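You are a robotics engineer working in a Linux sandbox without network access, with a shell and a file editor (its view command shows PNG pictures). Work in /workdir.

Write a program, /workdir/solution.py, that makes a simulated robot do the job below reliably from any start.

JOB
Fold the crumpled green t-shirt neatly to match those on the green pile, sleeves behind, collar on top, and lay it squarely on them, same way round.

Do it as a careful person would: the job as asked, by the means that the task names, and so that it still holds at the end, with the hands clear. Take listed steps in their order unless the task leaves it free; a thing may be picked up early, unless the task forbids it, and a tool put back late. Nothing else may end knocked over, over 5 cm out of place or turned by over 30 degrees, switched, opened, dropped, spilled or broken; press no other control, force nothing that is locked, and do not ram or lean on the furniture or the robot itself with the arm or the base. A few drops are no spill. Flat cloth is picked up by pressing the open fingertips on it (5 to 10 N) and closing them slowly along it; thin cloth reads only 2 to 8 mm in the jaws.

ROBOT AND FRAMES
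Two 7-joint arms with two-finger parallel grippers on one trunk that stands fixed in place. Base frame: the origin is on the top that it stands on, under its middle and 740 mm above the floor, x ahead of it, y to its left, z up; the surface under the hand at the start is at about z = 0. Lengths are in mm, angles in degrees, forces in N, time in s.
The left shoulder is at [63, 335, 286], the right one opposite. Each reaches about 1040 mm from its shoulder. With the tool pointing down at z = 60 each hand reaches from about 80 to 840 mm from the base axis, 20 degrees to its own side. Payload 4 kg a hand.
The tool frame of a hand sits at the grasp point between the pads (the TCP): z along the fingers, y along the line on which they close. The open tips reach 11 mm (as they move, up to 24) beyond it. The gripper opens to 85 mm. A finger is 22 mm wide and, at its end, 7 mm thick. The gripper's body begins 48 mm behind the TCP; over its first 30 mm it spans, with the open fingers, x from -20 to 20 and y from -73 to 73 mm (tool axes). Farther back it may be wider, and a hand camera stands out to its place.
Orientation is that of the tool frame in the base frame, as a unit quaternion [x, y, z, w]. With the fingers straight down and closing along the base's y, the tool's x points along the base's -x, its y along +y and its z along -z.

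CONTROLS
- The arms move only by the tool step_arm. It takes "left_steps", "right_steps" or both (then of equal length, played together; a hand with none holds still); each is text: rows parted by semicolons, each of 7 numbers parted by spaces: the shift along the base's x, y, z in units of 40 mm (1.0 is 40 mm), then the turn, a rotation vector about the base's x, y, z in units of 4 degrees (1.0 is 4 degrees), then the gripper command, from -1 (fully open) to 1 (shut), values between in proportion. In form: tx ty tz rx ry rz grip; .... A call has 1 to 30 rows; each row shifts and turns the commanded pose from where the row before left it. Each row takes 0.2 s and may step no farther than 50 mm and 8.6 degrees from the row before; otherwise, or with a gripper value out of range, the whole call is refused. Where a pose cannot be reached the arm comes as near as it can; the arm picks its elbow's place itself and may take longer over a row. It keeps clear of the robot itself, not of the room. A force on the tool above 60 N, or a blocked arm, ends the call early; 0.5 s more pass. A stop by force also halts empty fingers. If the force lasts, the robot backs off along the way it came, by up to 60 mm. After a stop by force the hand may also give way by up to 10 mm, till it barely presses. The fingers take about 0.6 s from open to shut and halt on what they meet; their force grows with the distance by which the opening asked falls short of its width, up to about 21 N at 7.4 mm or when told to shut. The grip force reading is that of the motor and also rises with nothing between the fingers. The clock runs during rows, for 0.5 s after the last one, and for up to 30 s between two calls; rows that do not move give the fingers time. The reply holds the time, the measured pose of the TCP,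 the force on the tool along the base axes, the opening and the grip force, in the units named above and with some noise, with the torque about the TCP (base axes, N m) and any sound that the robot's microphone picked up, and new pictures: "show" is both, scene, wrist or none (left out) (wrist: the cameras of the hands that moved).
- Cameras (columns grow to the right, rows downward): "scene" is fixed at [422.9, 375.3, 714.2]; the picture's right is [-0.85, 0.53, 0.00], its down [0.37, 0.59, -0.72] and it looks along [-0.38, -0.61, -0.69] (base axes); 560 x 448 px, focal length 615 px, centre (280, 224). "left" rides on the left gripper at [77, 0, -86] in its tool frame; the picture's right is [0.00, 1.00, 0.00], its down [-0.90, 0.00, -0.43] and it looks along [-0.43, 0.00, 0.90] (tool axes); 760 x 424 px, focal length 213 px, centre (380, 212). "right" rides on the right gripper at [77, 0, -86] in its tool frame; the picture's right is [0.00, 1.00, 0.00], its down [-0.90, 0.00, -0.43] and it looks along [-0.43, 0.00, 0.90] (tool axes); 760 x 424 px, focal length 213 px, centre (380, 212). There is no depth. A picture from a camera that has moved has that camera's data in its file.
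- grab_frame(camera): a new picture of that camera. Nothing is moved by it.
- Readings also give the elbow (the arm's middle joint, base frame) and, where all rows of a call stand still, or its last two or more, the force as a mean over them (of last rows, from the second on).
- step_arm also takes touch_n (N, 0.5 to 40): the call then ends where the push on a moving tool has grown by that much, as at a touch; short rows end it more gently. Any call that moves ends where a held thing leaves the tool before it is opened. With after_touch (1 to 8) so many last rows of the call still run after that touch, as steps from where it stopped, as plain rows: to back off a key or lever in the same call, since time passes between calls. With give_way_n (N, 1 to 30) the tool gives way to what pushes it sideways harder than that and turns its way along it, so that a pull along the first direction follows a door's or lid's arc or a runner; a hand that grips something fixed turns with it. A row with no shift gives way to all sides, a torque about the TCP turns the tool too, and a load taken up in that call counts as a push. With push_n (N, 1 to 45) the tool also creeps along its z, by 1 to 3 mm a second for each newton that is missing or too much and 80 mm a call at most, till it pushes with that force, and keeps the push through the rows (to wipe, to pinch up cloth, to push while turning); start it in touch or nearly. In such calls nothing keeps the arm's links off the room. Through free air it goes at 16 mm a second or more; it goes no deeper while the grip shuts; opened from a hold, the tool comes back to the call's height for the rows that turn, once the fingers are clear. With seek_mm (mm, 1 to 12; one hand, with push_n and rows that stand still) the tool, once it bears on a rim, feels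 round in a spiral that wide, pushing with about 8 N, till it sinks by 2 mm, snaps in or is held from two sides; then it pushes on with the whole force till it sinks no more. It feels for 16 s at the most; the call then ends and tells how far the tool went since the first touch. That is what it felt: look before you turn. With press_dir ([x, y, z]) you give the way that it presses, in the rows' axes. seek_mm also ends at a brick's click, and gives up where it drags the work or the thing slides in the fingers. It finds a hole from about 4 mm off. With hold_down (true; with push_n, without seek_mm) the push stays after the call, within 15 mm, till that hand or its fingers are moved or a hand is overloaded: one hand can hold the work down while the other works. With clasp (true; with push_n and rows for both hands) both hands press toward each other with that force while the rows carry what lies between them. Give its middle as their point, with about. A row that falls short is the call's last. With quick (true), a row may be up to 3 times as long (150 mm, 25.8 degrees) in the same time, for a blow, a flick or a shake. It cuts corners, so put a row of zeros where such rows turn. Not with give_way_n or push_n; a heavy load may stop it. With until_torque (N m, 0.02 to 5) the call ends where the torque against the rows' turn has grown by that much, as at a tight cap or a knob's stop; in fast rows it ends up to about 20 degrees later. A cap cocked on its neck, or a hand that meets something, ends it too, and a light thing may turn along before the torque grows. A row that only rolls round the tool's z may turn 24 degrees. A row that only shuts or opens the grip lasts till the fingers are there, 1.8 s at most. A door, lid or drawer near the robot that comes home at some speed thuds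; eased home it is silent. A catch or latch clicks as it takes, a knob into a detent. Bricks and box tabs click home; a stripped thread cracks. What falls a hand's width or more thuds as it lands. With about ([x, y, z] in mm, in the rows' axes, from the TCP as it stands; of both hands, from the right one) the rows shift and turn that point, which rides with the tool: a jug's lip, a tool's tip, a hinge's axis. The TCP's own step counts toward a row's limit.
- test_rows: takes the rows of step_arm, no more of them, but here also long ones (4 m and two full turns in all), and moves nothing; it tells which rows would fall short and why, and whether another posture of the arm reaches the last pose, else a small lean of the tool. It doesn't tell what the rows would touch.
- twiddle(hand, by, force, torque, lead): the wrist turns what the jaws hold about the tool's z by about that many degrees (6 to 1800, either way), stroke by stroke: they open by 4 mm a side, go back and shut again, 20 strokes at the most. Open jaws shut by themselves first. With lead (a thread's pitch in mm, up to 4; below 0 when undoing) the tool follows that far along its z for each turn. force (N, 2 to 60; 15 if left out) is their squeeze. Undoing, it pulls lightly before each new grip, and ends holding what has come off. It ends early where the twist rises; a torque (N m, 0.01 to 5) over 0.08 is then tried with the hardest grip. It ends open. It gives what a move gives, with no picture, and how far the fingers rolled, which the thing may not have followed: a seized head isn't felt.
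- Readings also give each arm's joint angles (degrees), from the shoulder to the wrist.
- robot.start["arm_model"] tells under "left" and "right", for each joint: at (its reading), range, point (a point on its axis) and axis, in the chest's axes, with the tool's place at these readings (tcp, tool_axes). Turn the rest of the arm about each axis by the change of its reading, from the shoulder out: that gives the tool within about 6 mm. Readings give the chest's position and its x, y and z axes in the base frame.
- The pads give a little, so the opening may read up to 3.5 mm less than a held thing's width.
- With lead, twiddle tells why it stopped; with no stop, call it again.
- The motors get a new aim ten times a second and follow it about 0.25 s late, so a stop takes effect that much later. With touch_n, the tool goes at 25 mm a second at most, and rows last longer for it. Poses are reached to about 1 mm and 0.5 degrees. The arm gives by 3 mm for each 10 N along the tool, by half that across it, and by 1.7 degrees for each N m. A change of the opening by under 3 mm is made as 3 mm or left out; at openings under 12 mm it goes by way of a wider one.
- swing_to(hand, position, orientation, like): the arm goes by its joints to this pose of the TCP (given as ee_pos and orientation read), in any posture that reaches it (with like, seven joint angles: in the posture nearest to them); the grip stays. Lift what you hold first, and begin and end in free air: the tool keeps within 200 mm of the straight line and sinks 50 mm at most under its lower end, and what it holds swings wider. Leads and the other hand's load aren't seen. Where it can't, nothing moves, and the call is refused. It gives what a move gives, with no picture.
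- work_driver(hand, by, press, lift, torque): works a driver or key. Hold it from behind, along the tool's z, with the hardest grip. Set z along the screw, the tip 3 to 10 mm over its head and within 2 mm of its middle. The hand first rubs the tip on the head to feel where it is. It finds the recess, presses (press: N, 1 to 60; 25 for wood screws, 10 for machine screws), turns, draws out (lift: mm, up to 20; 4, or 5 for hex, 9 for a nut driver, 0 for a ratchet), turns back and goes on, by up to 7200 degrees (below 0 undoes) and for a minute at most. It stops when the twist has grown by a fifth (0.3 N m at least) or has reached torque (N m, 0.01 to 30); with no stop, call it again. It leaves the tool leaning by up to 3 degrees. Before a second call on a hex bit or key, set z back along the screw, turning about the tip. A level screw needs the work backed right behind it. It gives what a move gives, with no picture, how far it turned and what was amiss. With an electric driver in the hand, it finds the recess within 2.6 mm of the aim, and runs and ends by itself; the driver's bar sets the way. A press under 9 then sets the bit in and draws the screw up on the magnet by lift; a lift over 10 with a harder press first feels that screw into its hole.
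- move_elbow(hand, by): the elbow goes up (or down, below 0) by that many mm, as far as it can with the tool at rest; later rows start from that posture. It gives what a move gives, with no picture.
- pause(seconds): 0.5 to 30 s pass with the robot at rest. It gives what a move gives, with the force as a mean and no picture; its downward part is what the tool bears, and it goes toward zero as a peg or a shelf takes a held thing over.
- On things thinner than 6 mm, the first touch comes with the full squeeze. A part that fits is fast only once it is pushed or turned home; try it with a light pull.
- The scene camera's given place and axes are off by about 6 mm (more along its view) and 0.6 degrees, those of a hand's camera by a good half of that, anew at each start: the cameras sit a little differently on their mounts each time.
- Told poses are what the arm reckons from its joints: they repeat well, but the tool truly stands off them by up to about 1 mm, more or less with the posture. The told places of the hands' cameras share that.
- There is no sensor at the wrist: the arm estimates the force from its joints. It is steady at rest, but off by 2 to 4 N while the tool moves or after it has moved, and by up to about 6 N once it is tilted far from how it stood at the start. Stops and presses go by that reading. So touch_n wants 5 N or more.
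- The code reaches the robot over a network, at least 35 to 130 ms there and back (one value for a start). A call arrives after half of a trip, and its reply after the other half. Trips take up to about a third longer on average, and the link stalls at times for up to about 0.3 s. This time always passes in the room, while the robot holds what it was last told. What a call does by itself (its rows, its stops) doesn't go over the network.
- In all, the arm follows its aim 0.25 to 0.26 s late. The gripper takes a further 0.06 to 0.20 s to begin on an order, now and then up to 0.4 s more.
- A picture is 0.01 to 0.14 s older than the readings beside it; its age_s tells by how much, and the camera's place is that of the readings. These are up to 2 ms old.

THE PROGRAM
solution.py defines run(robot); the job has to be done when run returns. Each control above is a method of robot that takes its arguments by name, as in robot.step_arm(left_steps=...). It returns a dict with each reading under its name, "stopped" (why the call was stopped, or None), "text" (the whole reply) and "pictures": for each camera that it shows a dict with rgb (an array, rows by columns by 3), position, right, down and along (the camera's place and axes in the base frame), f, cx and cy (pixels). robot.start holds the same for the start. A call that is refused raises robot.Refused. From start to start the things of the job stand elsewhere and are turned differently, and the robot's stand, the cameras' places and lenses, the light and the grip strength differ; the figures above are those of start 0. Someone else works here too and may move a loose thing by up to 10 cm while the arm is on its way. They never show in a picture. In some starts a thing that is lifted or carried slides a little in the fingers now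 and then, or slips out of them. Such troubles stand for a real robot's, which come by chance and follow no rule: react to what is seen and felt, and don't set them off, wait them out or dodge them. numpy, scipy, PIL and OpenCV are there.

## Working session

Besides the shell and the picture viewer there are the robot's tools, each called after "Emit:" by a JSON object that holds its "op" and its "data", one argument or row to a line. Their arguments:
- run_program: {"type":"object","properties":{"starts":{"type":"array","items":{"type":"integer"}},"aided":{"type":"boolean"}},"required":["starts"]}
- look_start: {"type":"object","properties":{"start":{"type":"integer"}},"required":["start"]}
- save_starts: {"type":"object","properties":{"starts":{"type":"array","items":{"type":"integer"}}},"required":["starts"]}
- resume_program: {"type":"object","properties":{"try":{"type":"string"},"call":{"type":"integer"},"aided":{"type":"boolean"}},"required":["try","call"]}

Start 0 reads:
t: 0.0
left_ee_pos: [459.4, 25.9, 362.7]
left_orientation: [0.0, 1.0, 0.0, 0.001]
left_wrist_force: [0.0, 0.0, 0.0]
left_torque: [0.0, 0.0, 0.0]
left_finger_gap: 85.2
left_finger_force: 0.1
left_joint angles: [31.9, 26.9, -9.6, 61.5, 4.4, 91.8, 139.6]
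left_elbow: [224.0, 233.8, 661.1]
right_ee_pos: [438.4, -525.7, 302.4]
right_orientation: [0.0, 1.0, -0.001, 0.0]
right_wrist_force: [0.0, 0.0, 0.0]
right_torque: [0.0, 0.0, 0.0]
right_finger_gap: 85.2
right_finger_force: 0.0
right_joint angles: [0.6, 18.5, 38.9, 88.5, -11.8, 77.0, -140.5]
right_elbow: [198.2, -334.9, 683.0]
chest position: [0.2, 0.0, 285.8]
chest axes: [[1.0, 0.0, 0.0], [0.0, 1.0, 0.0], [0.0, 0.0, 1.0]]
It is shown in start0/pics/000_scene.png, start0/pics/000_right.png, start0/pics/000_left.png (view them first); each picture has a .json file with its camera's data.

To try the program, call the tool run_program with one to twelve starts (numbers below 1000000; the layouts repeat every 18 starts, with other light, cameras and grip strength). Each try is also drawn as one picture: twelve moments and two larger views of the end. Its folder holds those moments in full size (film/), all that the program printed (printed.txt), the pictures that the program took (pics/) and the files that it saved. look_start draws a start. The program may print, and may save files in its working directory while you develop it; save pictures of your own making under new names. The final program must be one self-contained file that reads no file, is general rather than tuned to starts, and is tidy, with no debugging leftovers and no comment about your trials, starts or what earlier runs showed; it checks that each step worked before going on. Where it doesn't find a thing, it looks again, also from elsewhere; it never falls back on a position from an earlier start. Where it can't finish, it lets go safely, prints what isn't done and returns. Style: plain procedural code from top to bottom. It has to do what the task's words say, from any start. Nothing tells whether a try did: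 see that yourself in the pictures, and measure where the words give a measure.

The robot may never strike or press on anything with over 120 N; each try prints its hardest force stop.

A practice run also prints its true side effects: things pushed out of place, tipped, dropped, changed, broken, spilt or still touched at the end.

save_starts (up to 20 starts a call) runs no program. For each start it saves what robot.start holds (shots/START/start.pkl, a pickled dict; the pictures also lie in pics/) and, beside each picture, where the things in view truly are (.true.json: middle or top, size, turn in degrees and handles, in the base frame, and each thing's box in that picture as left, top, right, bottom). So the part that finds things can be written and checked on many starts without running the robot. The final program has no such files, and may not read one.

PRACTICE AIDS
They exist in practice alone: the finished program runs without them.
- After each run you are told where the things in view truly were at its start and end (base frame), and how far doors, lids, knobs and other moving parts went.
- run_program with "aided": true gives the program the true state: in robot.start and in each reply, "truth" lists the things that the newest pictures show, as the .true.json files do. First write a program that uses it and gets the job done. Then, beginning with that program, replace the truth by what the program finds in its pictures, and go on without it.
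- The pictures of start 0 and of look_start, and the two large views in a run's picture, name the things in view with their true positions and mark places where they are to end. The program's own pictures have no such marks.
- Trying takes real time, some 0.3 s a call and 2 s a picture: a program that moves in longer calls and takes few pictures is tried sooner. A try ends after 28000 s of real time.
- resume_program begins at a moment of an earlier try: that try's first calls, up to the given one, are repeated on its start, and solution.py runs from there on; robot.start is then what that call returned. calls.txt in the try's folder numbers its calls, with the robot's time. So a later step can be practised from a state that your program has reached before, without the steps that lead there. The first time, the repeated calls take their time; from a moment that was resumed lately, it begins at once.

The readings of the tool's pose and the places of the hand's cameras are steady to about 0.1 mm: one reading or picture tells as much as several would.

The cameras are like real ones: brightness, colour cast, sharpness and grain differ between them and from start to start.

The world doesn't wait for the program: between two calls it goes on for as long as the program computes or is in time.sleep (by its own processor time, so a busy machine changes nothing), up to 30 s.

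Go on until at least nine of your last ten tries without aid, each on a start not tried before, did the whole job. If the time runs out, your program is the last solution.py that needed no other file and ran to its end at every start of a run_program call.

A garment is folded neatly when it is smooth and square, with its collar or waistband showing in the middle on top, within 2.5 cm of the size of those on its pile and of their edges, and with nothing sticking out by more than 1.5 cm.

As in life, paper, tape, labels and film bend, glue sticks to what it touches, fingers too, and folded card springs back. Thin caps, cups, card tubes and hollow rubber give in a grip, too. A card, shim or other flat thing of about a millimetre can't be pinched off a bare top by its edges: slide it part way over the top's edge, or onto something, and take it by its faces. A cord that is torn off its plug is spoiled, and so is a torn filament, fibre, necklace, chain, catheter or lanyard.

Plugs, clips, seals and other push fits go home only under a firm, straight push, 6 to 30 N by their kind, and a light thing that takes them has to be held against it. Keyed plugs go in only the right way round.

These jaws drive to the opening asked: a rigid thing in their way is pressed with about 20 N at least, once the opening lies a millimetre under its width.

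```bash
cd /workdir; ls -laR . | head -50; cat start0/pics/*.json; nproc; free -g; python3 -c "import numpy, scipy, cv2, PIL; print(numpy.__version__, scipy.__version__, cv2.__version__, PIL.__version__)"; pip list 2>/dev/null
```

```text
.:
total 16
drwxr-xr-x  4 agent agent 4096 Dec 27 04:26 .
drwxr-xr-x 22 root  root  4096 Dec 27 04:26 ..
drwxr-xr-x  2 agent agent 4096 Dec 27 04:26 pics
drwxr-xr-x  3 agent agent 4096 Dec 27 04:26 start0

./pics:
total 8
drwxr-xr-x 2 agent agent 4096 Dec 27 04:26 .
drwxr-xr-x 4 agent agent 4096 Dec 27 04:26 ..

./start0:
total 12
drwxr-xr-x 3 agent agent 4096 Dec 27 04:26 .
drwxr-xr-x 4 agent agent 4096 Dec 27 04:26 ..
drwxr-xr-x 2 agent agent 4096 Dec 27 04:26 pics

./start0/pics:
total 1252
drwxr-xr-x 2 agent agent   4096 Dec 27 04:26 .
drwxr-xr-x 3 agent agent   4096 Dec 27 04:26 ..
-rw-r--r-- 1 agent agent    193 Jan  1  1970 000_left.json
-rw-r--r-- 1 agent agent 448267 Jan  1  1970 000_left.png
-rw-r--r-- 1 agent agent    194 Jan  1  1970 000_right.json
-rw-r--r-- 1 agent agent 448881 Jan  1  1970 000_right.png
-rw-r--r-- 1 agent agent    194 Jan  1  1970 000_scene.json
-rw-r--r-- 1 agent agent 357783 Jan  1  1970 000_scene.png
{"position": [381.9, 26.9, 448.4], "right": [-0.0005, 1.0, -0.0003], "down": [0.9019, 0.0006, 0.4319], "along": [0.4319, -0.0001, -0.9019], "f": 212.6, "cx": 380.0, "cy": 212.0, "age_s": 0.017}{"position": [362.1, -525.3, 388.2], "right": [0.0002, 1.0, -0.0017], "down": [0.9021, 0.0005, 0.4315], "along": [0.4315, -0.0017, -0.9021], "f": 212.6, "cx": 380.0, "cy": 212.0, "age_s": 0.042}{"position": [422.9, 375.3, 714.2], "right": [-0.849, 0.5285, 0.0], "down": [0.3661, 0.5881, -0.7212], "along": [-0.3811, -0.6122, -0.6928], "f": 615.4, "cx": 280.0, "cy": 224.0, "age_s": 0.112}2
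               total        used        free      shared  buff/cache   available
Mem:               3           0           3           0           0           3
Swap:              0           0           0
2.3.5 1.16.1 4.12.0 12.3.0
```

View /workdir/start0/pics/000_scene.png

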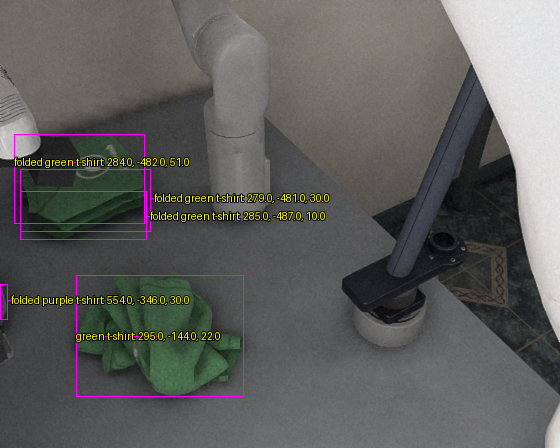

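View /workdir/start0/pics/000_right.png

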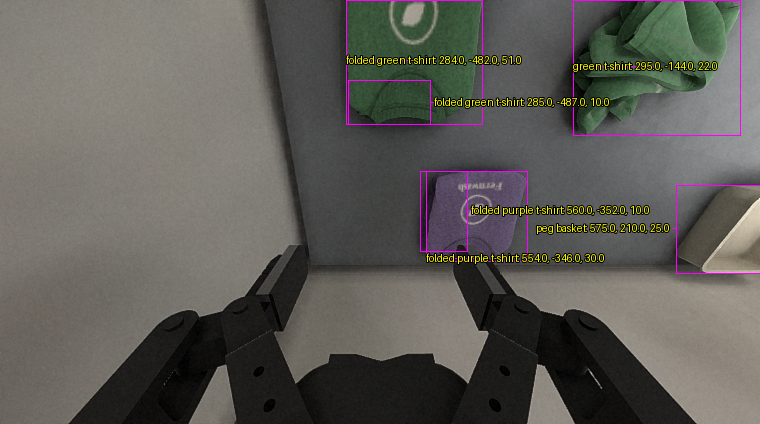

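View /workdir/start0/pics/000_left.png

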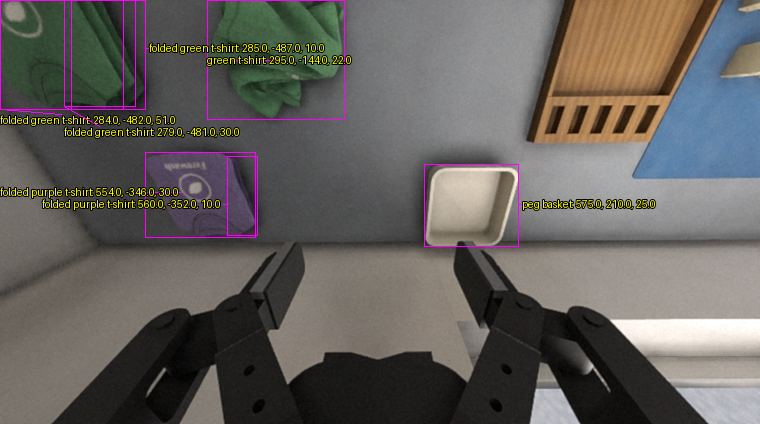

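Emit:
{"op": "save_starts", "data": {
  "starts": [0,1,2,3,4,5,6,7,8,9,10,11,12,13,14,15,16,17]
}}

```text
shots/0: start.pkl, pics/000_scene.true.json, pics/000_right.true.json, pics/000_left.true.json
shots/1: start.pkl, pics/000_scene.true.json, pics/000_right.true.json, pics/000_left.true.json
shots/2: start.pkl, pics/000_scene.true.json, pics/000_right.true.json, pics/000_left.true.json
shots/3: start.pkl, pics/000_scene.true.json, pics/000_right.true.json, pics/000_left.true.json
shots/4: start.pkl, pics/000_scene.true.json, pics/000_right.true.json, pics/000_left.true.json
shots/5: start.pkl, pics/000_scene.true.json, pics/000_right.true.json, pics/000_left.true.json
shots/6: start.pkl, pics/000_scene.true.json, pics/000_right.true.json, pics/000_left.true.json
shots/7: start.pkl, pics/000_scene.true.json, pics/000_right.true.json, pics/000_left.true.json
shots/8: start.pkl, pics/000_scene.true.json, pics/000_right.true.json, pics/000_left.true.json
shots/9: start.pkl, pics/000_scene.true.json, pics/000_right.true.json, pics/000_left.true.json
shots/10: start.pkl, pics/000_scene.true.json, pics/000_right.true.json, pics/000_left.true.json
shots/11: start.pkl, pics/000_scene.true.json, pics/000_right.true.json, pics/000_left.true.json
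shots/12: start.pkl, pics/000_scene.true.json, pics/000_right.true.json, pics/000_left.true.json
shots/13: start.pkl, pics/000_scene.true.json, pics/000_right.true.json, pics/000_left.true.json
shots/14: start.pkl, pics/000_scene.true.json, pics/000_right.true.json, pics/000_left.true.json
shots/15: start.pkl, pics/000_scene.true.json, pics/000_right.true.json, pics/000_left.true.json
shots/16: start.pkl, pics/000_scene.true.json, pics/000_right.true.json, pics/000_left.true.json
shots/17: start.pkl, pics/000_scene.true.json, pics/000_right.true.json, pics/000_left.true.json
```

Emit:
{"op": "look_start", "data": {
  "start": 1
}}

```text
t: 0.0
left_ee_pos: [450.3, 93.3, 258.0]
left_orientation: [0.0, 1.0, 0.0, 0.0]
left_wrist_force: [0.0, 0.0, 0.0]
left_torque: [0.0, 0.0, 0.0]
left_finger_gap: 85.3
left_finger_force: 0.0
left_joint angles: [12.6, 25.2, -27.8, 86.7, 12.2, 71.1, 138.0]
left_elbow: [234.0, 298.1, 668.1]
right_ee_pos: [469.5, -427.4, 256.4]
right_orientation: [0.0, 1.0, -0.001, 0.0]
right_wrist_force: [0.0, 0.0, 0.0]
right_torque: [0.0, 0.0, 0.0]
right_finger_gap: 85.3
right_finger_force: 0.0
right_joint angles: [20.0, 21.7, 46.9, 95.6, -16.6, 70.0, -149.4]
right_elbow: [213.0, -282.0, 675.1]
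chest position: [0.0, -0.2, 285.8]
chest axes: [[1.0, 0.0, 0.0], [0.0, 1.0, 0.0], [0.0, 0.0, 1.0]]
pictures: runs/002_start1/pics/000_scene.png, runs/002_start1/pics/000_right.png, runs/002_start1/pics/000_left.png
```

```bash
cd /workdir; ls shots/0 shots/0/pics; cat shots/0/pics/*true.json; echo; python3 -c "
import pickle
d=pickle.load(open('shots/0/start.pkl','rb'))
for k,v in d.items():
    if k=='pictures': print(k,{c:{a:(b if a!='rgb' else b.shape) for a,b in p.items()} for c,p in v.items()})
    else: print(k,v)
"
python3 - <<'E'
import json,glob
for s in range(18):
    seen={}
    for c in ['scene','right','left']:
        t=json.load(open(f'shots/{s}/pics/000_{c}.true.json'))
        for o in (t if isinstance(t,list) else t.get('things',t)):
            o=dict(o); o.pop('box',None)
            seen[json.dumps(o)]=1
    print(s)
    for k in seen: print('   ',k)
E
```

```text
shots/0:
pics
start.pkl

shots/0/pics:
000_left.json
000_left.png
000_left.true.json
000_right.json
000_right.png
000_right.true.json
000_scene.json
000_scene.png
000_scene.true.json
{"time_s": 0.0, "things": [{"name": "green t-shirt", "centre": [295.0, -144.0, 22.0], "corners": [[291.0, -37.0, 13.0], [196.0, -76.0, 10.0], [289.0, -236.0, 33.0], [399.0, -176.0, 9.0]], "top_z": 61.0, "own_corners": [[233.0, -182.0, 17.0], [240.0, -151.0, 2.0], [294.0, -173.0, 1.0], [255.0, -35.0, 1.0]], "lies_open": 0.23, "neck": [331.0, -133.0, 4.0], "box": [207, 0, 344, 119]}, {"name": "folded green t-shirt", "centre": [284.0, -482.0, 51.0], "size": [180.0, 199.0, 20.0], "yaw": -90.0, "tilt": 0, "foot_top_z": [41.0, 61.0], "box": [0, 0, 123, 109]}, {"name": "folded green t-shirt", "centre": [279.0, -481.0, 30.0], "size": [180.0, 199.0, 20.0], "yaw": -89.0, "tilt": 0, "foot_top_z": [18.0, 43.0], "box": [64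, 0, 135, 106]}, {"name": "folded green t-shirt", "centre": [285.0, -487.0, 10.0], "size": [180.0, 199.0, 20.0], "yaw": -91.0, "tilt": 0, "foot_top_z": [-2.0, 22.0], "box": [71, 0, 145, 109]}, {"name": "folded purple t-shirt", "centre": [554.0, -346.0, 30.0], "size": [180.0, 199.0, 20.0], "yaw": -89.0, "tilt": 0, "foot_top_z": [18.0, 43.0], "box": [145, 152, 255, 237]}, {"name": "folded purple t-shirt", "centre": [560.0, -352.0, 10.0], "size": [180.0, 199.0, 20.0], "yaw": -91.0, "tilt": 0, "foot_top_z": [-2.0, 22.0], "box": [227, 156, 257, 235]}, {"name": "peg basket", "centre": [575.0, 210.0, 25.0], "size": [160.0, 170.0, 50.0], "yaw": -90.0, "tilt": 0, "foot_top_z": [0.0, 50.0], "box": [424, 164, 518, 246]}]}{"time_s": 0.0, "things": [{"name": "green t-shirt", "centre": [295.0, -144.0, 22.0], "corners": [[291.0, -37.0, 13.0], [196.0, -76.0, 10.0], [289.0, -236.0, 33.0], [399.0, -176.0, 9.0]], "top_z": 61.0, "own_corners": [[233.0, -182.0, 17.0], [240.0, -151.0, 2.0], [294.0, -173.0, 1.0], [255.0, -35.0, 1.0]], "lies_open": 0.23, "neck": [331.0, -133.0, 4.0], "box": [573, 0, 740, 135]}, {"name": "folded green t-shirt", "centre": [284.0, -482.0, 51.0], "size": [180.0, 199.0, 20.0], "yaw": -90.0, "tilt": 0, "foot_top_z": [41.0, 61.0], "box": [346, 0, 482, 124]}, {"name": "folded green t-shirt", "centre": [279.0, -481.0, 30.0], "size": [180.0, 199.0, 20.0], "yaw": -89.0, "tilt": 0, "foot_top_z": [18.0, 43.0]}, {"name": "folded green t-shirt", "centre": [285.0, -487.0, 10.0], "size": [180.0, 199.0, 20.0], "yaw": -91.0, "tilt": 0, "foot_top_z": [-2.0, 22.0], "box": [348, 80, 430, 124]}, {"name": "folded purple t-shirt", "centre": [554.0, -346.0, 30.0], "size": [180.0, 199.0, 20.0], "yaw": -89.0, "tilt": 0, "foot_top_z": [18.0, 43.0], "box": [426, 171, 527, 261]}, {"name": "folded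 purple t-shirt", "centre": [560.0, -352.0, 10.0], "size": [180.0, 199.0, 20.0], "yaw": -91.0, "tilt": 0, "foot_top_z": [-2.0, 22.0], "box": [420, 171, 467, 251]}, {"name": "peg basket", "centre": [575.0, 210.0, 25.0], "size": [160.0, 170.0, 50.0], "yaw": -90.0, "tilt": 0, "foot_top_z": [0.0, 50.0], "box": [676, 185, 760, 273]}]}{"time_s": 0.0, "things": [{"name": "green t-shirt", "centre": [295.0, -144.0, 22.0], "corners": [[291.0, -37.0, 13.0], [196.0, -76.0, 10.0], [289.0, -236.0, 33.0], [399.0, -176.0, 9.0]], "top_z": 61.0, "own_corners": [[233.0, -182.0, 17.0], [240.0, -151.0, 2.0], [294.0, -173.0, 1.0], [255.0, -35.0, 1.0]], "lies_open": 0.23, "neck": [331.0, -133.0, 4.0], "box": [76, 275, 243, 396]}, {"name": "folded green t-shirt", "centre": [284.0, -482.0, 51.0], "size": [180.0, 199.0, 20.0], "yaw": -90.0, "tilt": 0, "foot_top_z": [41.0, 61.0], "box": [14, 134, 144, 223]}, {"name": "folded green t-shirt", "centre": [279.0, -481.0, 30.0], "size": [180.0, 199.0, 20.0], "yaw": -89.0, "tilt": 0, "foot_top_z": [18.0, 43.0], "box": [20, 169, 150, 231]}, {"name": "folded green t-shirt", "centre": [285.0, -487.0, 10.0], "size": [180.0, 199.0, 20.0], "yaw": -91.0, "tilt": 0, "foot_top_z": [-2.0, 22.0], "box": [20, 191, 146, 239]}, {"name": "folded purple t-shirt", "centre": [554.0, -346.0, 30.0], "size": [180.0, 199.0, 20.0], "yaw": -89.0, "tilt": 0, "foot_top_z": [18.0, 43.0], "box": [0, 284, 7, 319]}, {"name": "folded purple t-shirt", "centre": [560.0, -352.0, 10.0], "size": [180.0, 199.0, 20.0], "yaw": -91.0, "tilt": 0, "foot_top_z": [-2.0, 22.0]}, {"name": "peg basket", "centre": [575.0, 210.0, 25.0], "size": [160.0, 170.0, 50.0], "yaw": -90.0, "tilt": 0, "foot_top_z": [0.0, 50.0]}]}
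stopped None
text t: 0.0
left_ee_pos: [459.4, 25.9, 362.7]
left_orientation: [0.0, 1.0, 0.0, 0.001]
left_wrist_force: [0.0, 0.0, 0.0]
left_torque: [0.0, 0.0, 0.0]
left_finger_gap: 85.2
left_finger_force: 0.1
left_joint angles: [31.9, 26.9, -9.6, 61.5, 4.4, 91.8, 139.6]
left_elbow: [224.0, 233.8, 661.1]
right_ee_pos: [438.4, -525.7, 302.4]
right_orientation: [0.0, 1.0, -0.001, 0.0]
right_wrist_force: [0.0, 0.0, 0.0]
right_torque: [0.0, 0.0, 0.0]
right_finger_gap: 85.2
right_finger_force: 0.0
right_joint angles: [0.6, 18.5, 38.9, 88.5, -11.8, 77.0, -140.5]
right_elbow: [198.2, -334.9, 683.0]
chest position: [0.2, 0.0, 285.8]
chest axes: [[1.0, 0.0, 0.0], [0.0, 1.0, 0.0], [0.0, 0.0, 1.0]]
t 0.0
left_ee_pos [459.4, 25.9, 362.7]
left_orientation [0.0, 1.0, 0.0, 0.001]
left_wrist_force [0.0, 0.0, 0.0]
left_torque [0.0, 0.0, 0.0]
left_finger_gap 85.2
left_finger_force 0.1
left_joint angles [31.9, 26.9, -9.6, 61.5, 4.4, 91.8, 139.6]
left_elbow [224.0, 233.8, 661.1]
right_ee_pos [438.4, -525.7, 302.4]
right_orientation [0.0, 1.0, -0.001, 0.0]
right_wrist_force [0.0, 0.0, 0.0]
right_torque [0.0, 0.0, 0.0]
right_finger_gap 85.2
right_finger_force 0.0
right_joint angles [0.6, 18.5, 38.9, 88.5, -11.8, 77.0, -140.5]
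right_elbow [198.2, -334.9, 683.0]
chest position [0.2, 0.0, 285.8]
chest axes [[1.0, 0.0, 0.0], [0.0, 1.0, 0.0], [0.0, 0.0, 1.0]]
pictures {'scene': {'position': array([422.9, 375.3, 714.2]), 'right': array([-0.849 ,  0.5285,  0.    ]), 'down': array([ 0.3661,  0.5881, -0.7212]), 'along': array([-0.3811, -0.6122, -0.6928]), 'f': 615.4, 'cx': 280.0, 'cy': 224.0, 'age_s': 0.112, 'rgb': (448, 560, 3)}, 'right': {'position': array([ 362.1, -525.3,  388.2]), 'right': array([ 2.0e-04,  1.0e+00, -1.7e-03]), 'down': array([9.021e-01, 5.000e-04, 4.315e-01]), 'along': array([ 0.4315, -0.0017, -0.9021]), 'f': 212.6, 'cx': 380.0, 'cy': 212.0, 'age_s': 0.042, 'rgb': (424, 760, 3)}, 'left': {'position': array([381.9,  26.9, 448.4]), 'right': array([-5.e-04,  1.e+00, -3.e-04]), 'down': array([9.019e-01, 6.000e-04, 4.319e-01]), 'along': array([ 4.319e-01, -1.000e-04, -9.019e-01]), 'f': 212.6, 'cx': 380.0, 'cy': 212.0, 'age_s': 0.017, 'rgb': (424, 760, 3)}}
arm_model {'left': {'at': [31.92, 26.93, -9.55, 61.52, 4.36, 91.8, 139.65], 'range': [[-175.0, 175.0], [-126.0, 126.0], [-175.0, 175.0], [2.0, 145.0], [-175.0, 175.0], [-117.0, 117.0], [-175.0, 175.0]], 'point': [[60.0, 330.0, -128.3], [62.8, 334.6, 0.0], [147.1, 289.6, 187.6], [223.8, 234.4, 375.6], [378.6, 94.8, 382.9], [459.2, 26.1, 386.3], [459.3, 26.0, 218.9]], 'axis': [[0.0, 0.0, -1.0], [0.5288, 0.8488, 0.0], [0.3844, -0.2395, 0.8915], [0.647, 0.7588, -0.0752], [0.7621, -0.6466, 0.0325], [0.6469, 0.7626, 0.0009], [0.0014, 0.0, -1.0]], 'slides': [False, False, False, False, False, False, False], 'tcp': [459.5, 26.0, 76.8], 'tool_axes': [[-1.0, -0.0007, -0.0014], [-0.0007, 1.0, 0.0], [0.0014, 0.0, -1.0]]}, 'right': {'at': [0.55, 18.54, 38.89, 88.53, -11.77, 77.03, -140.51], 'range': [[-175.0, 175.0], [-126.0, 126.0], [-175.0, 175.0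], [2.0, 145.0], [-175.0, 175.0], [-117.0, 117.0], [-175.0, 175.0]], 'point': [[60.0, -330.0, -128.3], [60.1, -335.4, 0.0], [127.0, -341.1, 199.5], [197.6, -335.5, 397.7], [358.1, -459.8, 349.9], [437.9, -525.4, 326.3], [438.1, -525.5, 158.9]], 'axis': [[0.0, 0.0, 1.0], [-0.0096, 1.0, 0.0], [-0.3179, -0.0031, -0.9481], [0.5878, 0.784, -0.1996], [-0.7519, 0.6204, 0.223], [0.6363, 0.7714, -0.0008], [-0.0006, 0.0016, 1.0]], 'slides': [False, False, False, False, False, False, False], 'tcp': [438.2, -525.7, 16.8], 'tool_axes': [[-1.0, 0.0004, -0.0006], [0.0004, 1.0, -0.0016], [0.0006, -0.0016, -1.0]]}}
0
    {"name": "green t-shirt", "centre": [295.0, -144.0, 22.0], "corners": [[291.0, -37.0, 13.0], [196.0, -76.0, 10.0], [289.0, -236.0, 33.0], [399.0, -176.0, 9.0]], "top_z": 61.0, "own_corners": [[233.0, -182.0, 17.0], [240.0, -151.0, 2.0], [294.0, -173.0, 1.0], [255.0, -35.0, 1.0]], "lies_open": 0.23, "neck": [331.0, -133.0, 4.0]}
    {"name": "folded green t-shirt", "centre": [284.0, -482.0, 51.0], "size": [180.0, 199.0, 20.0], "yaw": -90.0, "tilt": 0, "foot_top_z": [41.0, 61.0]}
    {"name": "folded green t-shirt", "centre": [279.0, -481.0, 30.0], "size": [180.0, 199.0, 20.0], "yaw": -89.0, "tilt": 0, "foot_top_z": [18.0, 43.0]}
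    {"name": "folded green t-shirt", "centre": [285.0, -487.0, 10.0], "size": [180.0, 199.0, 20.0], "yaw": -91.0, "tilt": 0, "foot_top_z": [-2.0, 22.0]}
    {"name": "folded purple t-shirt", "centre": [554.0, -346.0, 30.0], "size": [180.0, 199.0, 20.0], "yaw": -89.0, "tilt": 0, "foot_top_z": [18.0, 43.0]}
    {"name": "folded purple t-shirt", "centre": [560.0, -352.0, 10.0], "size": [180.0, 199.0, 20.0], "yaw": -91.0, "tilt": 0, "foot_top_z": [-2.0, 22.0]}
    {"name": "peg basket", "centre": [575.0, 210.0, 25.0], "size": [160.0, 170.0, 50.0], "yaw": -90.0, "tilt": 0, "foot_top_z": [0.0, 50.0]}
1
    {"name": "green t-shirt", "centre": [280.0, -36.0, 22.0], "corners": [[269.0, 72.0, 13.0], [177.0, 27.0, 10.0], [281.0, -127.0, 33.0], [386.0, -60.0, 9.0]], "top_z": 61.0, "own_corners": [[221.0, -77.0, 17.0], [226.0, -46.0, 2.0], [281.0, -64.0, 1.0], [234.0, 71.0, 1.0]], "lies_open": 0.23, "neck": [316.0, -22.0, 4.0]}
    {"name": "folded purple t-shirt", "centre": [554.0, -296.0, 30.0], "size": [180.0, 199.0, 20.0], "yaw": -89.0, "tilt": 0, "foot_top_z": [18.0, 43.0]}
    {"name": "folded green t-shirt", "centre": [284.0, -432.0, 51.0], "size": [180.0, 199.0, 20.0], "yaw": -90.0, "tilt": 0, "foot_top_z": [41.0, 61.0]}
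    {"name": "folded purple t-shirt", "centre": [560.0, -302.0, 10.0], "size": [180.0, 199.0, 20.0], "yaw": -91.0, "tilt": 0, "foot_top_z": [-2.0, 22.0]}
    {"name": "folded green t-shirt", "centre": [279.0, -431.0, 30.0], "size": [180.0, 199.0, 20.0], "yaw": -89.0, "tilt": 0, "foot_top_z": [18.0, 43.0]}
    {"name": "folded green t-shirt", "centre": [285.0, -437.0, 10.0], "size": [180.0, 199.0, 20.0], "yaw": -91.0, "tilt": 0, "foot_top_z": [-2.0, 22.0]}
    {"name": "peg basket", "centre": [575.0, 260.0, 25.0], "size": [160.0, 170.0, 50.0], "yaw": -90.0, "tilt": 0, "foot_top_z": [0.0, 50.0]}
2
    {"name": "green t-shirt", "centre": [335.0, -83.0, 22.0], "corners": [[285.0, 12.0, 13.0], [217.0, -64.0, 10.0], [361.0, -170.0, 26.0], [443.0, -67.0, 9.0]], "top_z": 61.0, "own_corners": [[295.0, -144.0, 17.0], [288.0, -113.0, 2.0], [347.0, -110.0, 1.0], [252.0, -1.0, 1.0]], "lies_open": 0.23, "neck": [363.0, -57.0, 4.0]}
    {"name": "folded purple t-shirt", "centre": [604.0, -246.0, 30.0], "size": [180.0, 199.0, 20.0], "yaw": -89.0, "tilt": 0, "foot_top_z": [18.0, 43.0]}
    {"name": "folded purple t-shirt", "centre": [610.0, -252.0, 10.0], "size": [180.0, 199.0, 20.0], "yaw": -91.0, "tilt": 0, "foot_top_z": [-2.0, 22.0]}
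    {"name": "folded green t-shirt", "centre": [334.0, -382.0, 51.0], "size": [180.0, 199.0, 20.0], "yaw": -90.0, "tilt": 0, "foot_top_z": [41.0, 61.0]}
    {"name": "folded green t-shirt", "centre": [329.0, -381.0, 30.0], "size": [180.0, 199.0, 20.0], "yaw": -89.0, "tilt": 0, "foot_top_z": [18.0, 43.0]}
    {"name": "folded green t-shirt", "centre": [335.0, -387.0, 10.0], "size": [180.0, 199.0, 20.0], "yaw": -91.0, "tilt": 0, "foot_top_z": [-2.0, 22.0]}
    {"name": "peg basket", "centre": [625.0, 310.0, 25.0], "size": [160.0, 170.0, 50.0], "yaw": -90.0, "tilt": 0, "foot_top_z": [0.0, 50.0]}
3
    {"name": "green t-shirt", "centre": [262.0, 4.0, 22.0], "corners": [[201.0, 93.0, 13.0], [142.0, 9.0, 10.0], [307.0, -76.0, 33.0], [367.0, 33.0, 9.0]], "top_z": 61.0, "own_corners": [[230.0, -61.0, 17.0], [219.0, -31.0, 2.0], [277.0, -21.0, 1.0], [170.0, 75.0, 1.0]], "lies_open": 0.23, "neck": [287.0, 33.0, 4.0]}
    {"name": "folded purple t-shirt", "centre": [554.0, -196.0, 30.0], "size": [180.0, 199.0, 20.0], "yaw": -89.0, "tilt": 0, "foot_top_z": [18.0, 43.0]}
    {"name": "peg basket", "centre": [575.0, 360.0, 25.0], "size": [160.0, 170.0, 50.0], "yaw": -90.0, "tilt": 0, "foot_top_z": [0.0, 50.0]}
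    {"name": "folded purple t-shirt", "centre": [560.0, -202.0, 10.0], "size": [180.0, 199.0, 20.0], "yaw": -91.0, "tilt": 0, "foot_top_z": [-2.0, 22.0]}
    {"name": "folded green t-shirt", "centre": [284.0, -332.0, 51.0], "size": [180.0, 199.0, 20.0], "yaw": -90.0, "tilt": 0, "foot_top_z": [41.0, 61.0]}
    {"name": "folded green t-shirt", "centre": [279.0, -331.0, 30.0], "size": [180.0, 199.0, 20.0], "yaw": -89.0, "tilt": 0, "foot_top_z": [18.0, 43.0]}
    {"name": "folded green t-shirt", "centre": [285.0, -337.0, 10.0], "size": [180.0, 199.0, 20.0], "yaw": -91.0, "tilt": 0, "foot_top_z": [-2.0, 22.0]}
    {"name": "guest tray", "centre": [305.0, 580.0, 13.0], "size": [220.0, 280.0, 26.0], "yaw": -90.0, "tilt": 0, "foot_top_z": [0.0, 26.0]}
4
    {"name": "green t-shirt", "centre": [207.0, -274.0, 22.0], "corners": [[209.0, -166.0, 13.0], [113.0, -200.0, 10.0], [197.0, -366.0, 33.0], [310.0, -312.0, 9.0]], "top_z": 61.0, "own_corners": [[143.0, -309.0, 17.0], [152.0, -278.0, 2.0], [205.0, -303.0, 1.0], [174.0, -163.0, 1.0]], "lies_open": 0.23, "neck": [245.0, -265.0, 4.0]}
    {"name": "folded green t-shirt", "centre": [284.0, -632.0, 51.0], "size": [180.0, 199.0, 20.0], "yaw": -90.0, "tilt": 0, "foot_top_z": [41.0, 61.0]}
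    {"name": "folded green t-shirt", "centre": [279.0, -631.0, 30.0], "size": [180.0, 199.0, 20.0], "yaw": -89.0, "tilt": 0, "foot_top_z": [18.0, 43.0]}
    {"name": "folded green t-shirt", "centre": [285.0, -637.0, 10.0], "size": [180.0, 199.0, 20.0], "yaw": -91.0, "tilt": 0, "foot_top_z": [-2.0, 22.0]}
    {"name": "folded purple t-shirt", "centre": [554.0, -496.0, 30.0], "size": [180.0, 199.0, 20.0], "yaw": -89.0, "tilt": 0, "foot_top_z": [18.0, 43.0]}
    {"name": "folded purple t-shirt", "centre": [560.0, -502.0, 10.0], "size": [180.0, 199.0, 20.0], "yaw": -91.0, "tilt": 0, "foot_top_z": [-2.0, 22.0]}
    {"name": "peg basket", "centre": [575.0, 60.0, 25.0], "size": [160.0, 170.0, 50.0], "yaw": -90.0, "tilt": 0, "foot_top_z": [0.0, 50.0]}
5
    {"name": "green t-shirt", "centre": [321.0, -30.0, 22.0], "corners": [[333.0, 77.0, 13.0], [234.0, 53.0, 10.0], [301.0, -120.0, 33.0], [419.0, -77.0, 9.0]], "top_z": 61.0, "own_corners": [[254.0, -58.0, 17.0], [266.0, -28.0, 2.0], [316.0, -59.0, 1.0], [298.0, 84.0, 1.0]], "lies_open": 0.24, "neck": [359.0, -25.0, 4.0]}
    {"name": "folded purple t-shirt", "centre": [604.0, -246.0, 30.0], "size": [180.0, 199.0, 20.0], "yaw": -89.0, "tilt": 0, "foot_top_z": [18.0, 43.0]}
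    {"name": "folded green t-shirt", "centre": [334.0, -382.0, 51.0], "size": [180.0, 199.0, 20.0], "yaw": -90.0, "tilt": 0, "foot_top_z": [41.0, 61.0]}
< truncated lines 102-107 >
...[335.0, -158.0, 22.0], "corners": [[302.0, -55.0, 13.0], [221.0, -118.0, 10.0], [354.0, -247.0, 33.0], [444.0, -160.0, 9.0]], "top_z": 61.0, "own_corners": [[285.0, -211.0, 17.0], [284.0, -179.0, 2.0], [342.0, -186.0, 1.0], [267.0, -63.0, 1.0]], "lies_open": 0.24, "neck": [367.0, -137.0, 4.0]}
    {"name": "folded green t-shirt", "centre": [334.0, -482.0, 51.0], "size": [180.0, 199.0, 20.0], "yaw": -90.0, "tilt": 0, "foot_top_z": [41.0, 61.0]}
    {"name": "folded green t-shirt", "centre": [329.0, -481.0, 30.0], "size": [180.0, 199.0, 20.0], "yaw": -89.0, "tilt": 0, "foot_top_z": [18.0, 43.0]}
    {"name": "folded green t-shirt", "centre": [335.0, -487.0, 10.0], "size": [180.0, 199.0, 20.0], "yaw": -91.0, "tilt": 0, "foot_top_z": [-2.0, 22.0]}
    {"name": "peg basket", "centre": [625.0, 210.0, 25.0], "size": [160.0, 170.0, 50.0], "yaw": -90.0, "tilt": 0, "foot_top_z": [0.0, 50.0]}
    {"name": "folded purple t-shirt", "centre": [604.0, -346.0, 30.0], "size": [180.0, 199.0, 20.0], "yaw": -89.0, "tilt": 0, "foot_top_z": [18.0, 43.0]}
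    {"name": "folded purple t-shirt", "centre": [610.0, -352.0, 10.0], "size": [180.0, 199.0, 20.0], "yaw": -91.0, "tilt": 0, "foot_top_z": [-2.0, 22.0]}
7
    {"name": "green t-shirt", "centre": [235.0, -288.0, 22.0], "corners": [[190.0, -190.0, 13.0], [117.0, -262.0, 10.0], [264.0, -375.0, 33.0], [343.0, -278.0, 9.0]], "top_z": 61.0, "own_corners": [[192.0, -347.0, 17.0], [186.0, -315.0, 2.0], [245.0, -315.0, 1.0], [157.0, -202.0, 1.0]], "lies_open": 0.23, "neck": [264.0, -264.0, 4.0]}
    {"name": "folded purple t-shirt", "centre": [554.0, -496.0, 30.0], "size": [180.0, 199.0, 20.0], "yaw": -89.0, "tilt": 0, "foot_top_z": [18.0, 43.0]}
    {"name": "folded purple t-shirt", "centre": [560.0, -502.0, 10.0], "size": [180.0, 199.0, 20.0], "yaw": -91.0, "tilt": 0, "foot_top_z": [-2.0, 22.0]}
    {"name": "folded green t-shirt", "centre": [284.0, -632.0, 51.0], "size": [180.0, 199.0, 20.0], "yaw": -90.0, "tilt": 0, "foot_top_z": [41.0, 61.0]}
    {"name": "folded green t-shirt", "centre": [279.0, -631.0, 30.0], "size": [180.0, 199.0, 20.0], "yaw": -89.0, "tilt": 0, "foot_top_z": [18.0, 43.0]}
    {"name": "folded green t-shirt", "centre": [285.0, -637.0, 10.0], "size": [180.0, 199.0, 20.0], "yaw": -91.0, "tilt": 0, "foot_top_z": [-2.0, 22.0]}
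    {"name": "peg basket", "centre": [575.0, 60.0, 25.0], "size": [160.0, 170.0, 50.0], "yaw": -90.0, "tilt": 0, "foot_top_z": [0.0, 50.0]}
8
    {"name": "green t-shirt", "centre": [268.0, -318.0, 22.0], "corners": [[287.0, -212.0, 13.0], [186.0, -230.0, 10.0], [244.0, -407.0, 33.0], [364.0, -371.0, 9.0]], "top_z": 61.0, "own_corners": [[200.0, -342.0, 17.0], [213.0, -313.0, 2.0], [262.0, -346.0, 1.0], [253.0, -203.0, 1.0]], "lies_open": 0.23, "neck": [306.0, -315.0, 4.0]}
    {"name": "folded purple t-shirt", "centre": [554.0, -496.0, 30.0], "size": [180.0, 199.0, 20.0], "yaw": -89.0, "tilt": 0, "foot_top_z": [18.0, 43.0]}
    {"name": "folded purple t-shirt", "centre": [560.0, -502.0, 10.0], "size": [180.0, 199.0, 20.0], "yaw": -91.0, "tilt": 0, "foot_top_z": [-2.0, 22.0]}
    {"name": "folded green t-shirt", "centre": [284.0, -632.0, 51.0], "size": [180.0, 199.0, 20.0], "yaw": -90.0, "tilt": 0, "foot_top_z": [41.0, 61.0]}
    {"name": "peg basket", "centre": [575.0, 60.0, 25.0], "size": [160.0, 170.0, 50.0], "yaw": -90.0, "tilt": 0, "foot_top_z": [0.0, 50.0]}
    {"name": "folded green t-shirt", "centre": [279.0, -631.0, 30.0], "size": [180.0, 199.0, 20.0], "yaw": -89.0, "tilt": 0, "foot_top_z": [18.0, 43.0]}
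    {"name": "folded green t-shirt", "centre": [285.0, -637.0, 10.0], "size": [180.0, 199.0, 20.0], "yaw": -91.0, "tilt": 0, "foot_top_z": [-2.0, 22.0]}
9
    {"name": "green t-shirt", "centre": [247.0, 69.0, 22.0], "corners": [[206.0, 168.0, 13.0], [131.0, 98.0, 10.0], [274.0, -19.0, 33.0], [356.0, 75.0, 9.0]], "top_z": 61.0, "own_corners": [[203.0, 12.0, 17.0], [198.0, 43.0, 2.0], [257.0, 41.0, 1.0], [172.0, 158.0, 1.0]], "lies_open": 0.24, "neck": [278.0, 92.0, 4.0]}
    {"name": "peg basket", "centre": [575.0, 360.0, 25.0], "size": [160.0, 170.0, 50.0], "yaw": -90.0, "tilt": 0, "foot_top_z": [0.0, 50.0]}
    {"name": "folded purple t-shirt", "centre": [554.0, -196.0, 30.0], "size": [180.0, 199.0, 20.0], "yaw": -89.0, "tilt": 0, "foot_top_z": [18.0, 43.0]}
    {"name": "folded green t-shirt", "centre": [284.0, -332.0, 51.0], "size": [180.0, 199.0, 20.0], "yaw": -90.0, "tilt": 0, "foot_top_z": [41.0, 61.0]}
    {"name": "folded purple t-shirt", "centre": [560.0, -202.0, 10.0], "size": [180.0, 199.0, 20.0], "yaw": -91.0, "tilt": 0, "foot_top_z": [-2.0, 22.0]}
    {"name": "folded green t-shirt", "centre": [279.0, -331.0, 30.0], "size": [180.0, 199.0, 20.0], "yaw": -89.0, "tilt": 0, "foot_top_z": [18.0, 43.0]}
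    {"name": "folded green t-shirt", "centre": [285.0, -337.0, 10.0], "size": [180.0, 199.0, 20.0], "yaw": -91.0, "tilt": 0, "foot_top_z": [-2.0, 22.0]}
10
    {"name": "green t-shirt", "centre": [223.0, 54.0, 22.0], "corners": [[203.0, 161.0, 13.0], [115.0, 108.0, 10.0], [231.0, -37.0, 33.0], [331.0, 39.0, 9.0]], "top_z": 61.0, "own_corners": [[167.0, 8.0, 17.0], [170.0, 40.0, 2.0], [226.0, 26.0, 1.0], [168.0, 157.0, 1.0]], "lies_open": 0.23, "neck": [257.0, 71.0, 4.0]}
    {"name": "folded purple t-shirt", "centre": [554.0, -196.0, 30.0], "size": [180.0, 199.0, 20.0], "yaw": -89.0, "tilt": 0, "foot_top_z": [18.0, 43.0]}
    {"name": "folded purple t-shirt", "centre": [560.0, -202.0, 10.0], "size": [180.0, 199.0, 20.0], "yaw": -91.0, "tilt": 0, "foot_top_z": [-2.0, 22.0]}
    {"name": "folded green t-shirt", "centre": [284.0, -332.0, 51.0], "size": [180.0, 199.0, 20.0], "yaw": -90.0, "tilt": 0, "foot_top_z": [41.0, 61.0]}
    {"name": "folded green t-shirt", "centre": [279.0, -331.0, 30.0], "size": [180.0, 199.0, 20.0], "yaw": -89.0, "tilt": 0, "foot_top_z": [18.0, 43.0]}
    {"name": "peg basket", "centre": [575.0, 360.0, 25.0], "size": [160.0, 170.0, 50.0], "yaw": -90.0, "tilt": 0, "foot_top_z": [0.0, 50.0]}
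    {"name": "folded green t-shirt", "centre": [285.0, -337.0, 10.0], "size": [180.0, 199.0, 20.0], "yaw": -91.0, "tilt": 0, "foot_top_z": [-2.0, 22.0]}
11
    {"name": "green t-shirt", "centre": [252.0, -42.0, 22.0], "corners": [[254.0, 66.0, 13.0], [158.0, 31.0, 10.0], [242.0, -134.0, 33.0], [355.0, -80.0, 9.0]], "top_z": 61.0, "own_corners": [[188.0, -77.0, 17.0], [197.0, -46.0, 2.0], [250.0, -71.0, 1.0], [219.0, 69.0, 1.0]], "lies_open": 0.23, "neck": [290.0, -33.0, 4.0]}
    {"name": "folded purple t-shirt", "centre": [604.0, -246.0, 30.0], "size": [180.0, 199.0, 20.0], "yaw": -89.0, "tilt": 0, "foot_top_z": [18.0, 43.0]}
    {"name": "folded purple t-shirt", "centre": [610.0, -252.0, 10.0], "size": [180.0, 199.0, 20.0], "yaw": -91.0, "tilt": 0, "foot_top_z": [-2.0, 22.0]}
    {"name": "folded green t-shirt", "centre": [334.0, -382.0, 51.0], "size": [180.0, 199.0, 20.0], "yaw": -90.0, "tilt": 0, "foot_top_z": [41.0, 61.0]}
    {"name": "folded green t-shirt", "centre": [329.0, -381.0, 30.0], "size": [180.0, 199.0, 20.0], "yaw": -89.0, "tilt": 0, "foot_top_z": [18.0, 43.0]}
    {"name": "folded green t-shirt", "centre": [335.0, -387.0, 10.0], "size": [180.0, 199.0, 20.0], "yaw": -91.0, "tilt": 0, "foot_top_z": [-2.0, 22.0]}
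    {"name": "peg basket", "centre": [625.0, 310.0, 25.0], "size": [160.0, 170.0, 50.0], "yaw": -90.0, "tilt": 0, "foot_top_z": [0.0, 50.0]}
12
    {"name": "green t-shirt", "centre": [209.0, 19.0, 22.0], "corners": [[201.0, 126.0, 13.0], [108.0, 83.0, 10.0], [207.0, -73.0, 33.0], [315.0, -9.0, 9.0]], "top_z": 61.0, "own_corners": [[149.0, -22.0, 17.0], [155.0, 10.0, 2.0], [210.0, -10.0, 1.0], [165.0, 127.0, 1.0]], "lies_open": 0.24, "neck": [245.0, 31.0, 4.0]}
    {"name": "folded purple t-shirt", "centre": [554.0, -146.0, 30.0], "size": [180.0, 199.0, 20.0], "yaw": -89.0, "tilt": 0, "foot_top_z": [18.0, 43.0]}
    {"name": "peg basket", "centre": [575.0, 410.0, 25.0], "size": [160.0, 170.0, 50.0], "yaw": -90.0, "tilt": 0, "foot_top_z": [0.0, 50.0]}
    {"name": "folded purple t-shirt", "centre": [560.0, -152.0, 10.0], "size": [180.0, 199.0, 20.0], "yaw": -91.0, "tilt": 0, "foot_top_z": [-2.0, 22.0]}
    {"name": "folded green t-shirt", "centre": [284.0, -282.0, 51.0], "size": [180.0, 199.0, 20.0], "yaw": -90.0, "tilt": 0, "foot_top_z": [41.0, 61.0]}
    {"name": "folded green t-shirt", "centre": [279.0, -281.0, 30.0], "size": [180.0, 199.0, 20.0], "yaw": -89.0, "tilt": 0, "foot_top_z": [18.0, 43.0]}
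    {"name": "folded green t-shirt", "centre": [285.0, -287.0, 10.0], "size": [180.0, 199.0, 20.0], "yaw": -91.0, "tilt": 0, "foot_top_z": [-2.0, 22.0]}
    {"name": "guest tray", "centre": [305.0, 630.0, 13.0], "size": [220.0, 280.0, 26.0], "yaw": -90.0, "tilt": 0, "foot_top_z": [0.0, 26.0]}
13
    {"name": "green t-shirt", "centre": [334.0, -98.0, 22.0], "corners": [[311.0, 8.0, 13.0], [225.0, -48.0, 10.0], [345.0, -189.0, 33.0], [443.0, -110.0, 9.0]], "top_z": 61.0, "own_corners": [[280.0, -146.0, 17.0], [281.0, -114.0, 2.0], [339.0, -126.0, 1.0], [276.0, 3.0, 1.0]], "lies_open": 0.23, "neck": [368.0, -80.0, 4.0]}
    {"name": "folded purple t-shirt", "centre": [604.0, -296.0, 30.0], "size": [180.0, 199.0, 20.0], "yaw": -89.0, "tilt": 0, "foot_top_z": [18.0, 43.0]}
    {"name": "folded purple t-shirt", "centre": [610.0, -302.0, 10.0], "size": [180.0, 199.0, 20.0], "yaw": -91.0, "tilt": 0, "foot_top_z": [-2.0, 22.0]}
    {"name": "folded green t-shirt", "centre": [334.0, -432.0, 51.0], "size": [180.0, 199.0, 20.0], "yaw": -90.0, "tilt": 0, "foot_top_z": [41.0, 61.0]}
    {"name": "folded green t-shirt", "centre": [329.0, -431.0, 30.0], "size": [180.0, 199.0, 20.0], "yaw": -89.0, "tilt": 0, "foot_top_z": [18.0, 43.0]}
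    {"name": "folded green t-shirt", "centre": [335.0, -437.0, 10.0], "size": [180.0, 199.0, 20.0], "yaw": -91.0, "tilt": 0, "foot_top_z": [-2.0, 22.0]}
14
    {"name": "green t-shirt", "centre": [300.0, -38.0, 22.0], "corners": [[249.0, 57.0, 13.0], [181.0, -21.0, 10.0], [336.0, -123.0, 33.0], [408.0, -20.0, 9.0]], "top_z": 61.0, "own_corners": [[262.0, -100.0, 17.0], [254.0, -68.0, 2.0], [313.0, -64.0, 1.0], [216.0, 42.0, 1.0]], "lies_open": 0.23, "neck": [328.0, -12.0, 4.0]}
    {"name": "folded green t-shirt", "centre": [334.0, -382.0, 51.0], "size": [180.0, 199.0, 20.0], "yaw": -90.0, "tilt": 0, "foot_top_z": [41.0, 61.0]}
    {"name": "folded purple t-shirt", "centre": [604.0, -246.0, 30.0], "size": [180.0, 199.0, 20.0], "yaw": -89.0, "tilt": 0, "foot_top_z": [18.0, 43.0]}
    {"name": "folded green t-shirt", "centre": [329.0, -381.0, 30.0], "size": [180.0, 199.0, 20.0], "yaw": -89.0, "tilt": 0, "foot_top_z": [18.0, 43.0]}
    {"name": "folded purple t-shirt", "centre": [610.0, -252.0, 10.0], "size": [180.0, 199.0, 20.0], "yaw": -91.0, "tilt": 0, "foot_top_z": [-2.0, 22.0]}
    {"name": "folded green t-shirt", "centre": [335.0, -387.0, 10.0], "size": [180.0, 199.0, 20.0], "yaw": -91.0, "tilt": 0, "foot_top_z": [-2.0, 22.0]}
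    {"name": "peg basket", "centre": [625.0, 310.0, 25.0], "size": [160.0, 170.0, 50.0], "yaw": -90.0, "tilt": 0, "foot_top_z": [0.0, 50.0]}
    {"name": "guest tray", "centre": [355.0, 530.0, 13.0], "size": [220.0, 280.0, 26.0], "yaw": -90.0, "tilt": 0, "foot_top_z": [0.0, 26.0]}
15
    {"name": "green t-shirt", "centre": [295.0, -155.0, 22.0], "corners": [[263.0, -51.0, 13.0], [182.0, -114.0, 10.0], [313.0, -245.0, 33.0], [404.0, -158.0, 9.0]], "top_z": 61.0, "own_corners": [[245.0, -207.0, 17.0], [244.0, -175.0, 2.0], [302.0, -183.0, 1.0], [228.0, -59.0, 1.0]], "lies_open": 0.23, "neck": [327.0, -134.0, 4.0]}
    {"name": "folded green t-shirt", "centre": [284.0, -482.0, 51.0], "size": [180.0, 199.0, 20.0], "yaw": -90.0, "tilt": 0, "foot_top_z": [41.0, 61.0]}
    {"name": "folded purple t-shirt", "centre": [554.0, -346.0, 30.0], "size": [180.0, 199.0, 20.0], "yaw": -89.0, "tilt": 0, "foot_top_z": [18.0, 43.0]}
    {"name": "folded green t-shirt", "centre": [279.0, -481.0, 30.0], "size": [180.0, 199.0, 20.0], "yaw": -89.0, "tilt": 0, "foot_top_z": [18.0, 43.0]}
    {"name": "folded green t-shirt", "centre": [285.0, -487.0, 10.0], "size": [180.0, 199.0, 20.0], "yaw": -91.0, "tilt": 0, "foot_top_z": [-2.0, 22.0]}
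    {"name": "folded purple t-shirt", "centre": [560.0, -352.0, 10.0], "size": [180.0, 199.0, 20.0], "yaw": -91.0, "tilt": 0, "foot_top_z": [-2.0, 22.0]}
    {"name": "peg basket", "centre": [575.0, 210.0, 25.0], "size": [160.0, 170.0, 50.0], "yaw": -90.0, "tilt": 0, "foot_top_z": [0.0, 50.0]}
16
    {"name": "green t-shirt", "centre": [330.0, -210.0, 22.0], "corners": [[327.0, -103.0, 13.0], [232.0, -141.0, 10.0], [323.0, -302.0, 33.0], [434.0, -243.0, 9.0]], "top_z": 61.0, "own_corners": [[267.0, -248.0, 17.0], [275.0, -216.0, 2.0], [329.0, -239.0, 1.0], [291.0, -100.0, 1.0]], "lies_open": 0.23, "neck": [366.0, -200.0, 4.0]}
    {"name": "folded green t-shirt", "centre": [334.0, -582.0, 51.0], "size": [180.0, 199.0, 20.0], "yaw": -90.0, "tilt": 0, "foot_top_z": [41.0, 61.0]}
    {"name": "folded green t-shirt", "centre": [329.0, -581.0, 30.0], "size": [180.0, 199.0, 20.0], "yaw": -89.0, "tilt": 0, "foot_top_z": [18.0, 43.0]}
    {"name": "folded green t-shirt", "centre": [335.0, -587.0, 10.0], "size": [180.0, 199.0, 20.0], "yaw": -91.0, "tilt": 0, "foot_top_z": [-2.0, 22.0]}
    {"name": "folded purple t-shirt", "centre": [604.0, -446.0, 30.0], "size": [180.0, 199.0, 20.0], "yaw": -89.0, "tilt": 0, "foot_top_z": [18.0, 43.0]}
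    {"name": "folded purple t-shirt", "centre": [610.0, -452.0, 10.0], "size": [180.0, 199.0, 20.0], "yaw": -91.0, "tilt": 0, "foot_top_z": [-2.0, 22.0]}
    {"name": "peg basket", "centre": [625.0, 110.0, 25.0], "size": [160.0, 170.0, 50.0], "yaw": -90.0, "tilt": 0, "foot_top_z": [0.0, 50.0]}
17
    {"name": "green t-shirt", "centre": [343.0, -76.0, 22.0], "corners": [[329.0, 31.0, 13.0], [239.0, -17.0, 10.0], [347.0, -167.0, 33.0], [451.0, -97.0, 9.0]], "top_z": 61.0, "own_corners": [[286.0, -119.0, 17.0], [290.0, -88.0, 2.0], [346.0, -104.0, 1.0], [293.0, 30.0, 1.0]], "lies_open": 0.23, "neck": [379.0, -61.0, 4.0]}
    {"name": "folded green t-shirt", "centre": [334.0, -482.0, 51.0], "size": [180.0, 199.0, 20.0], "yaw": -90.0, "tilt": 0, "foot_top_z": [41.0, 61.0]}
    {"name": "folded green t-shirt", "centre": [329.0, -481.0, 30.0], "size": [180.0, 199.0, 20.0], "yaw": -89.0, "tilt": 0, "foot_top_z": [18.0, 43.0]}
    {"name": "folded green t-shirt", "centre": [335.0, -487.0, 10.0], "size": [180.0, 199.0, 20.0], "yaw": -91.0, "tilt": 0, "foot_top_z": [-2.0, 22.0]}
    {"name": "folded purple t-shirt", "centre": [604.0, -346.0, 30.0], "size": [180.0, 199.0, 20.0], "yaw": -89.0, "tilt": 0, "foot_top_z": [18.0, 43.0]}
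    {"name": "folded purple t-shirt", "centre": [610.0, -352.0, 10.0], "size": [180.0, 199.0, 20.0], "yaw": -91.0, "tilt": 0, "foot_top_z": [-2.0, 22.0]}
    {"name": "peg basket", "centre": [625.0, 210.0, 25.0], "size": [160.0, 170.0, 50.0], "yaw": -90.0, "tilt": 0, "foot_top_z": [0.0, 50.0]}
```

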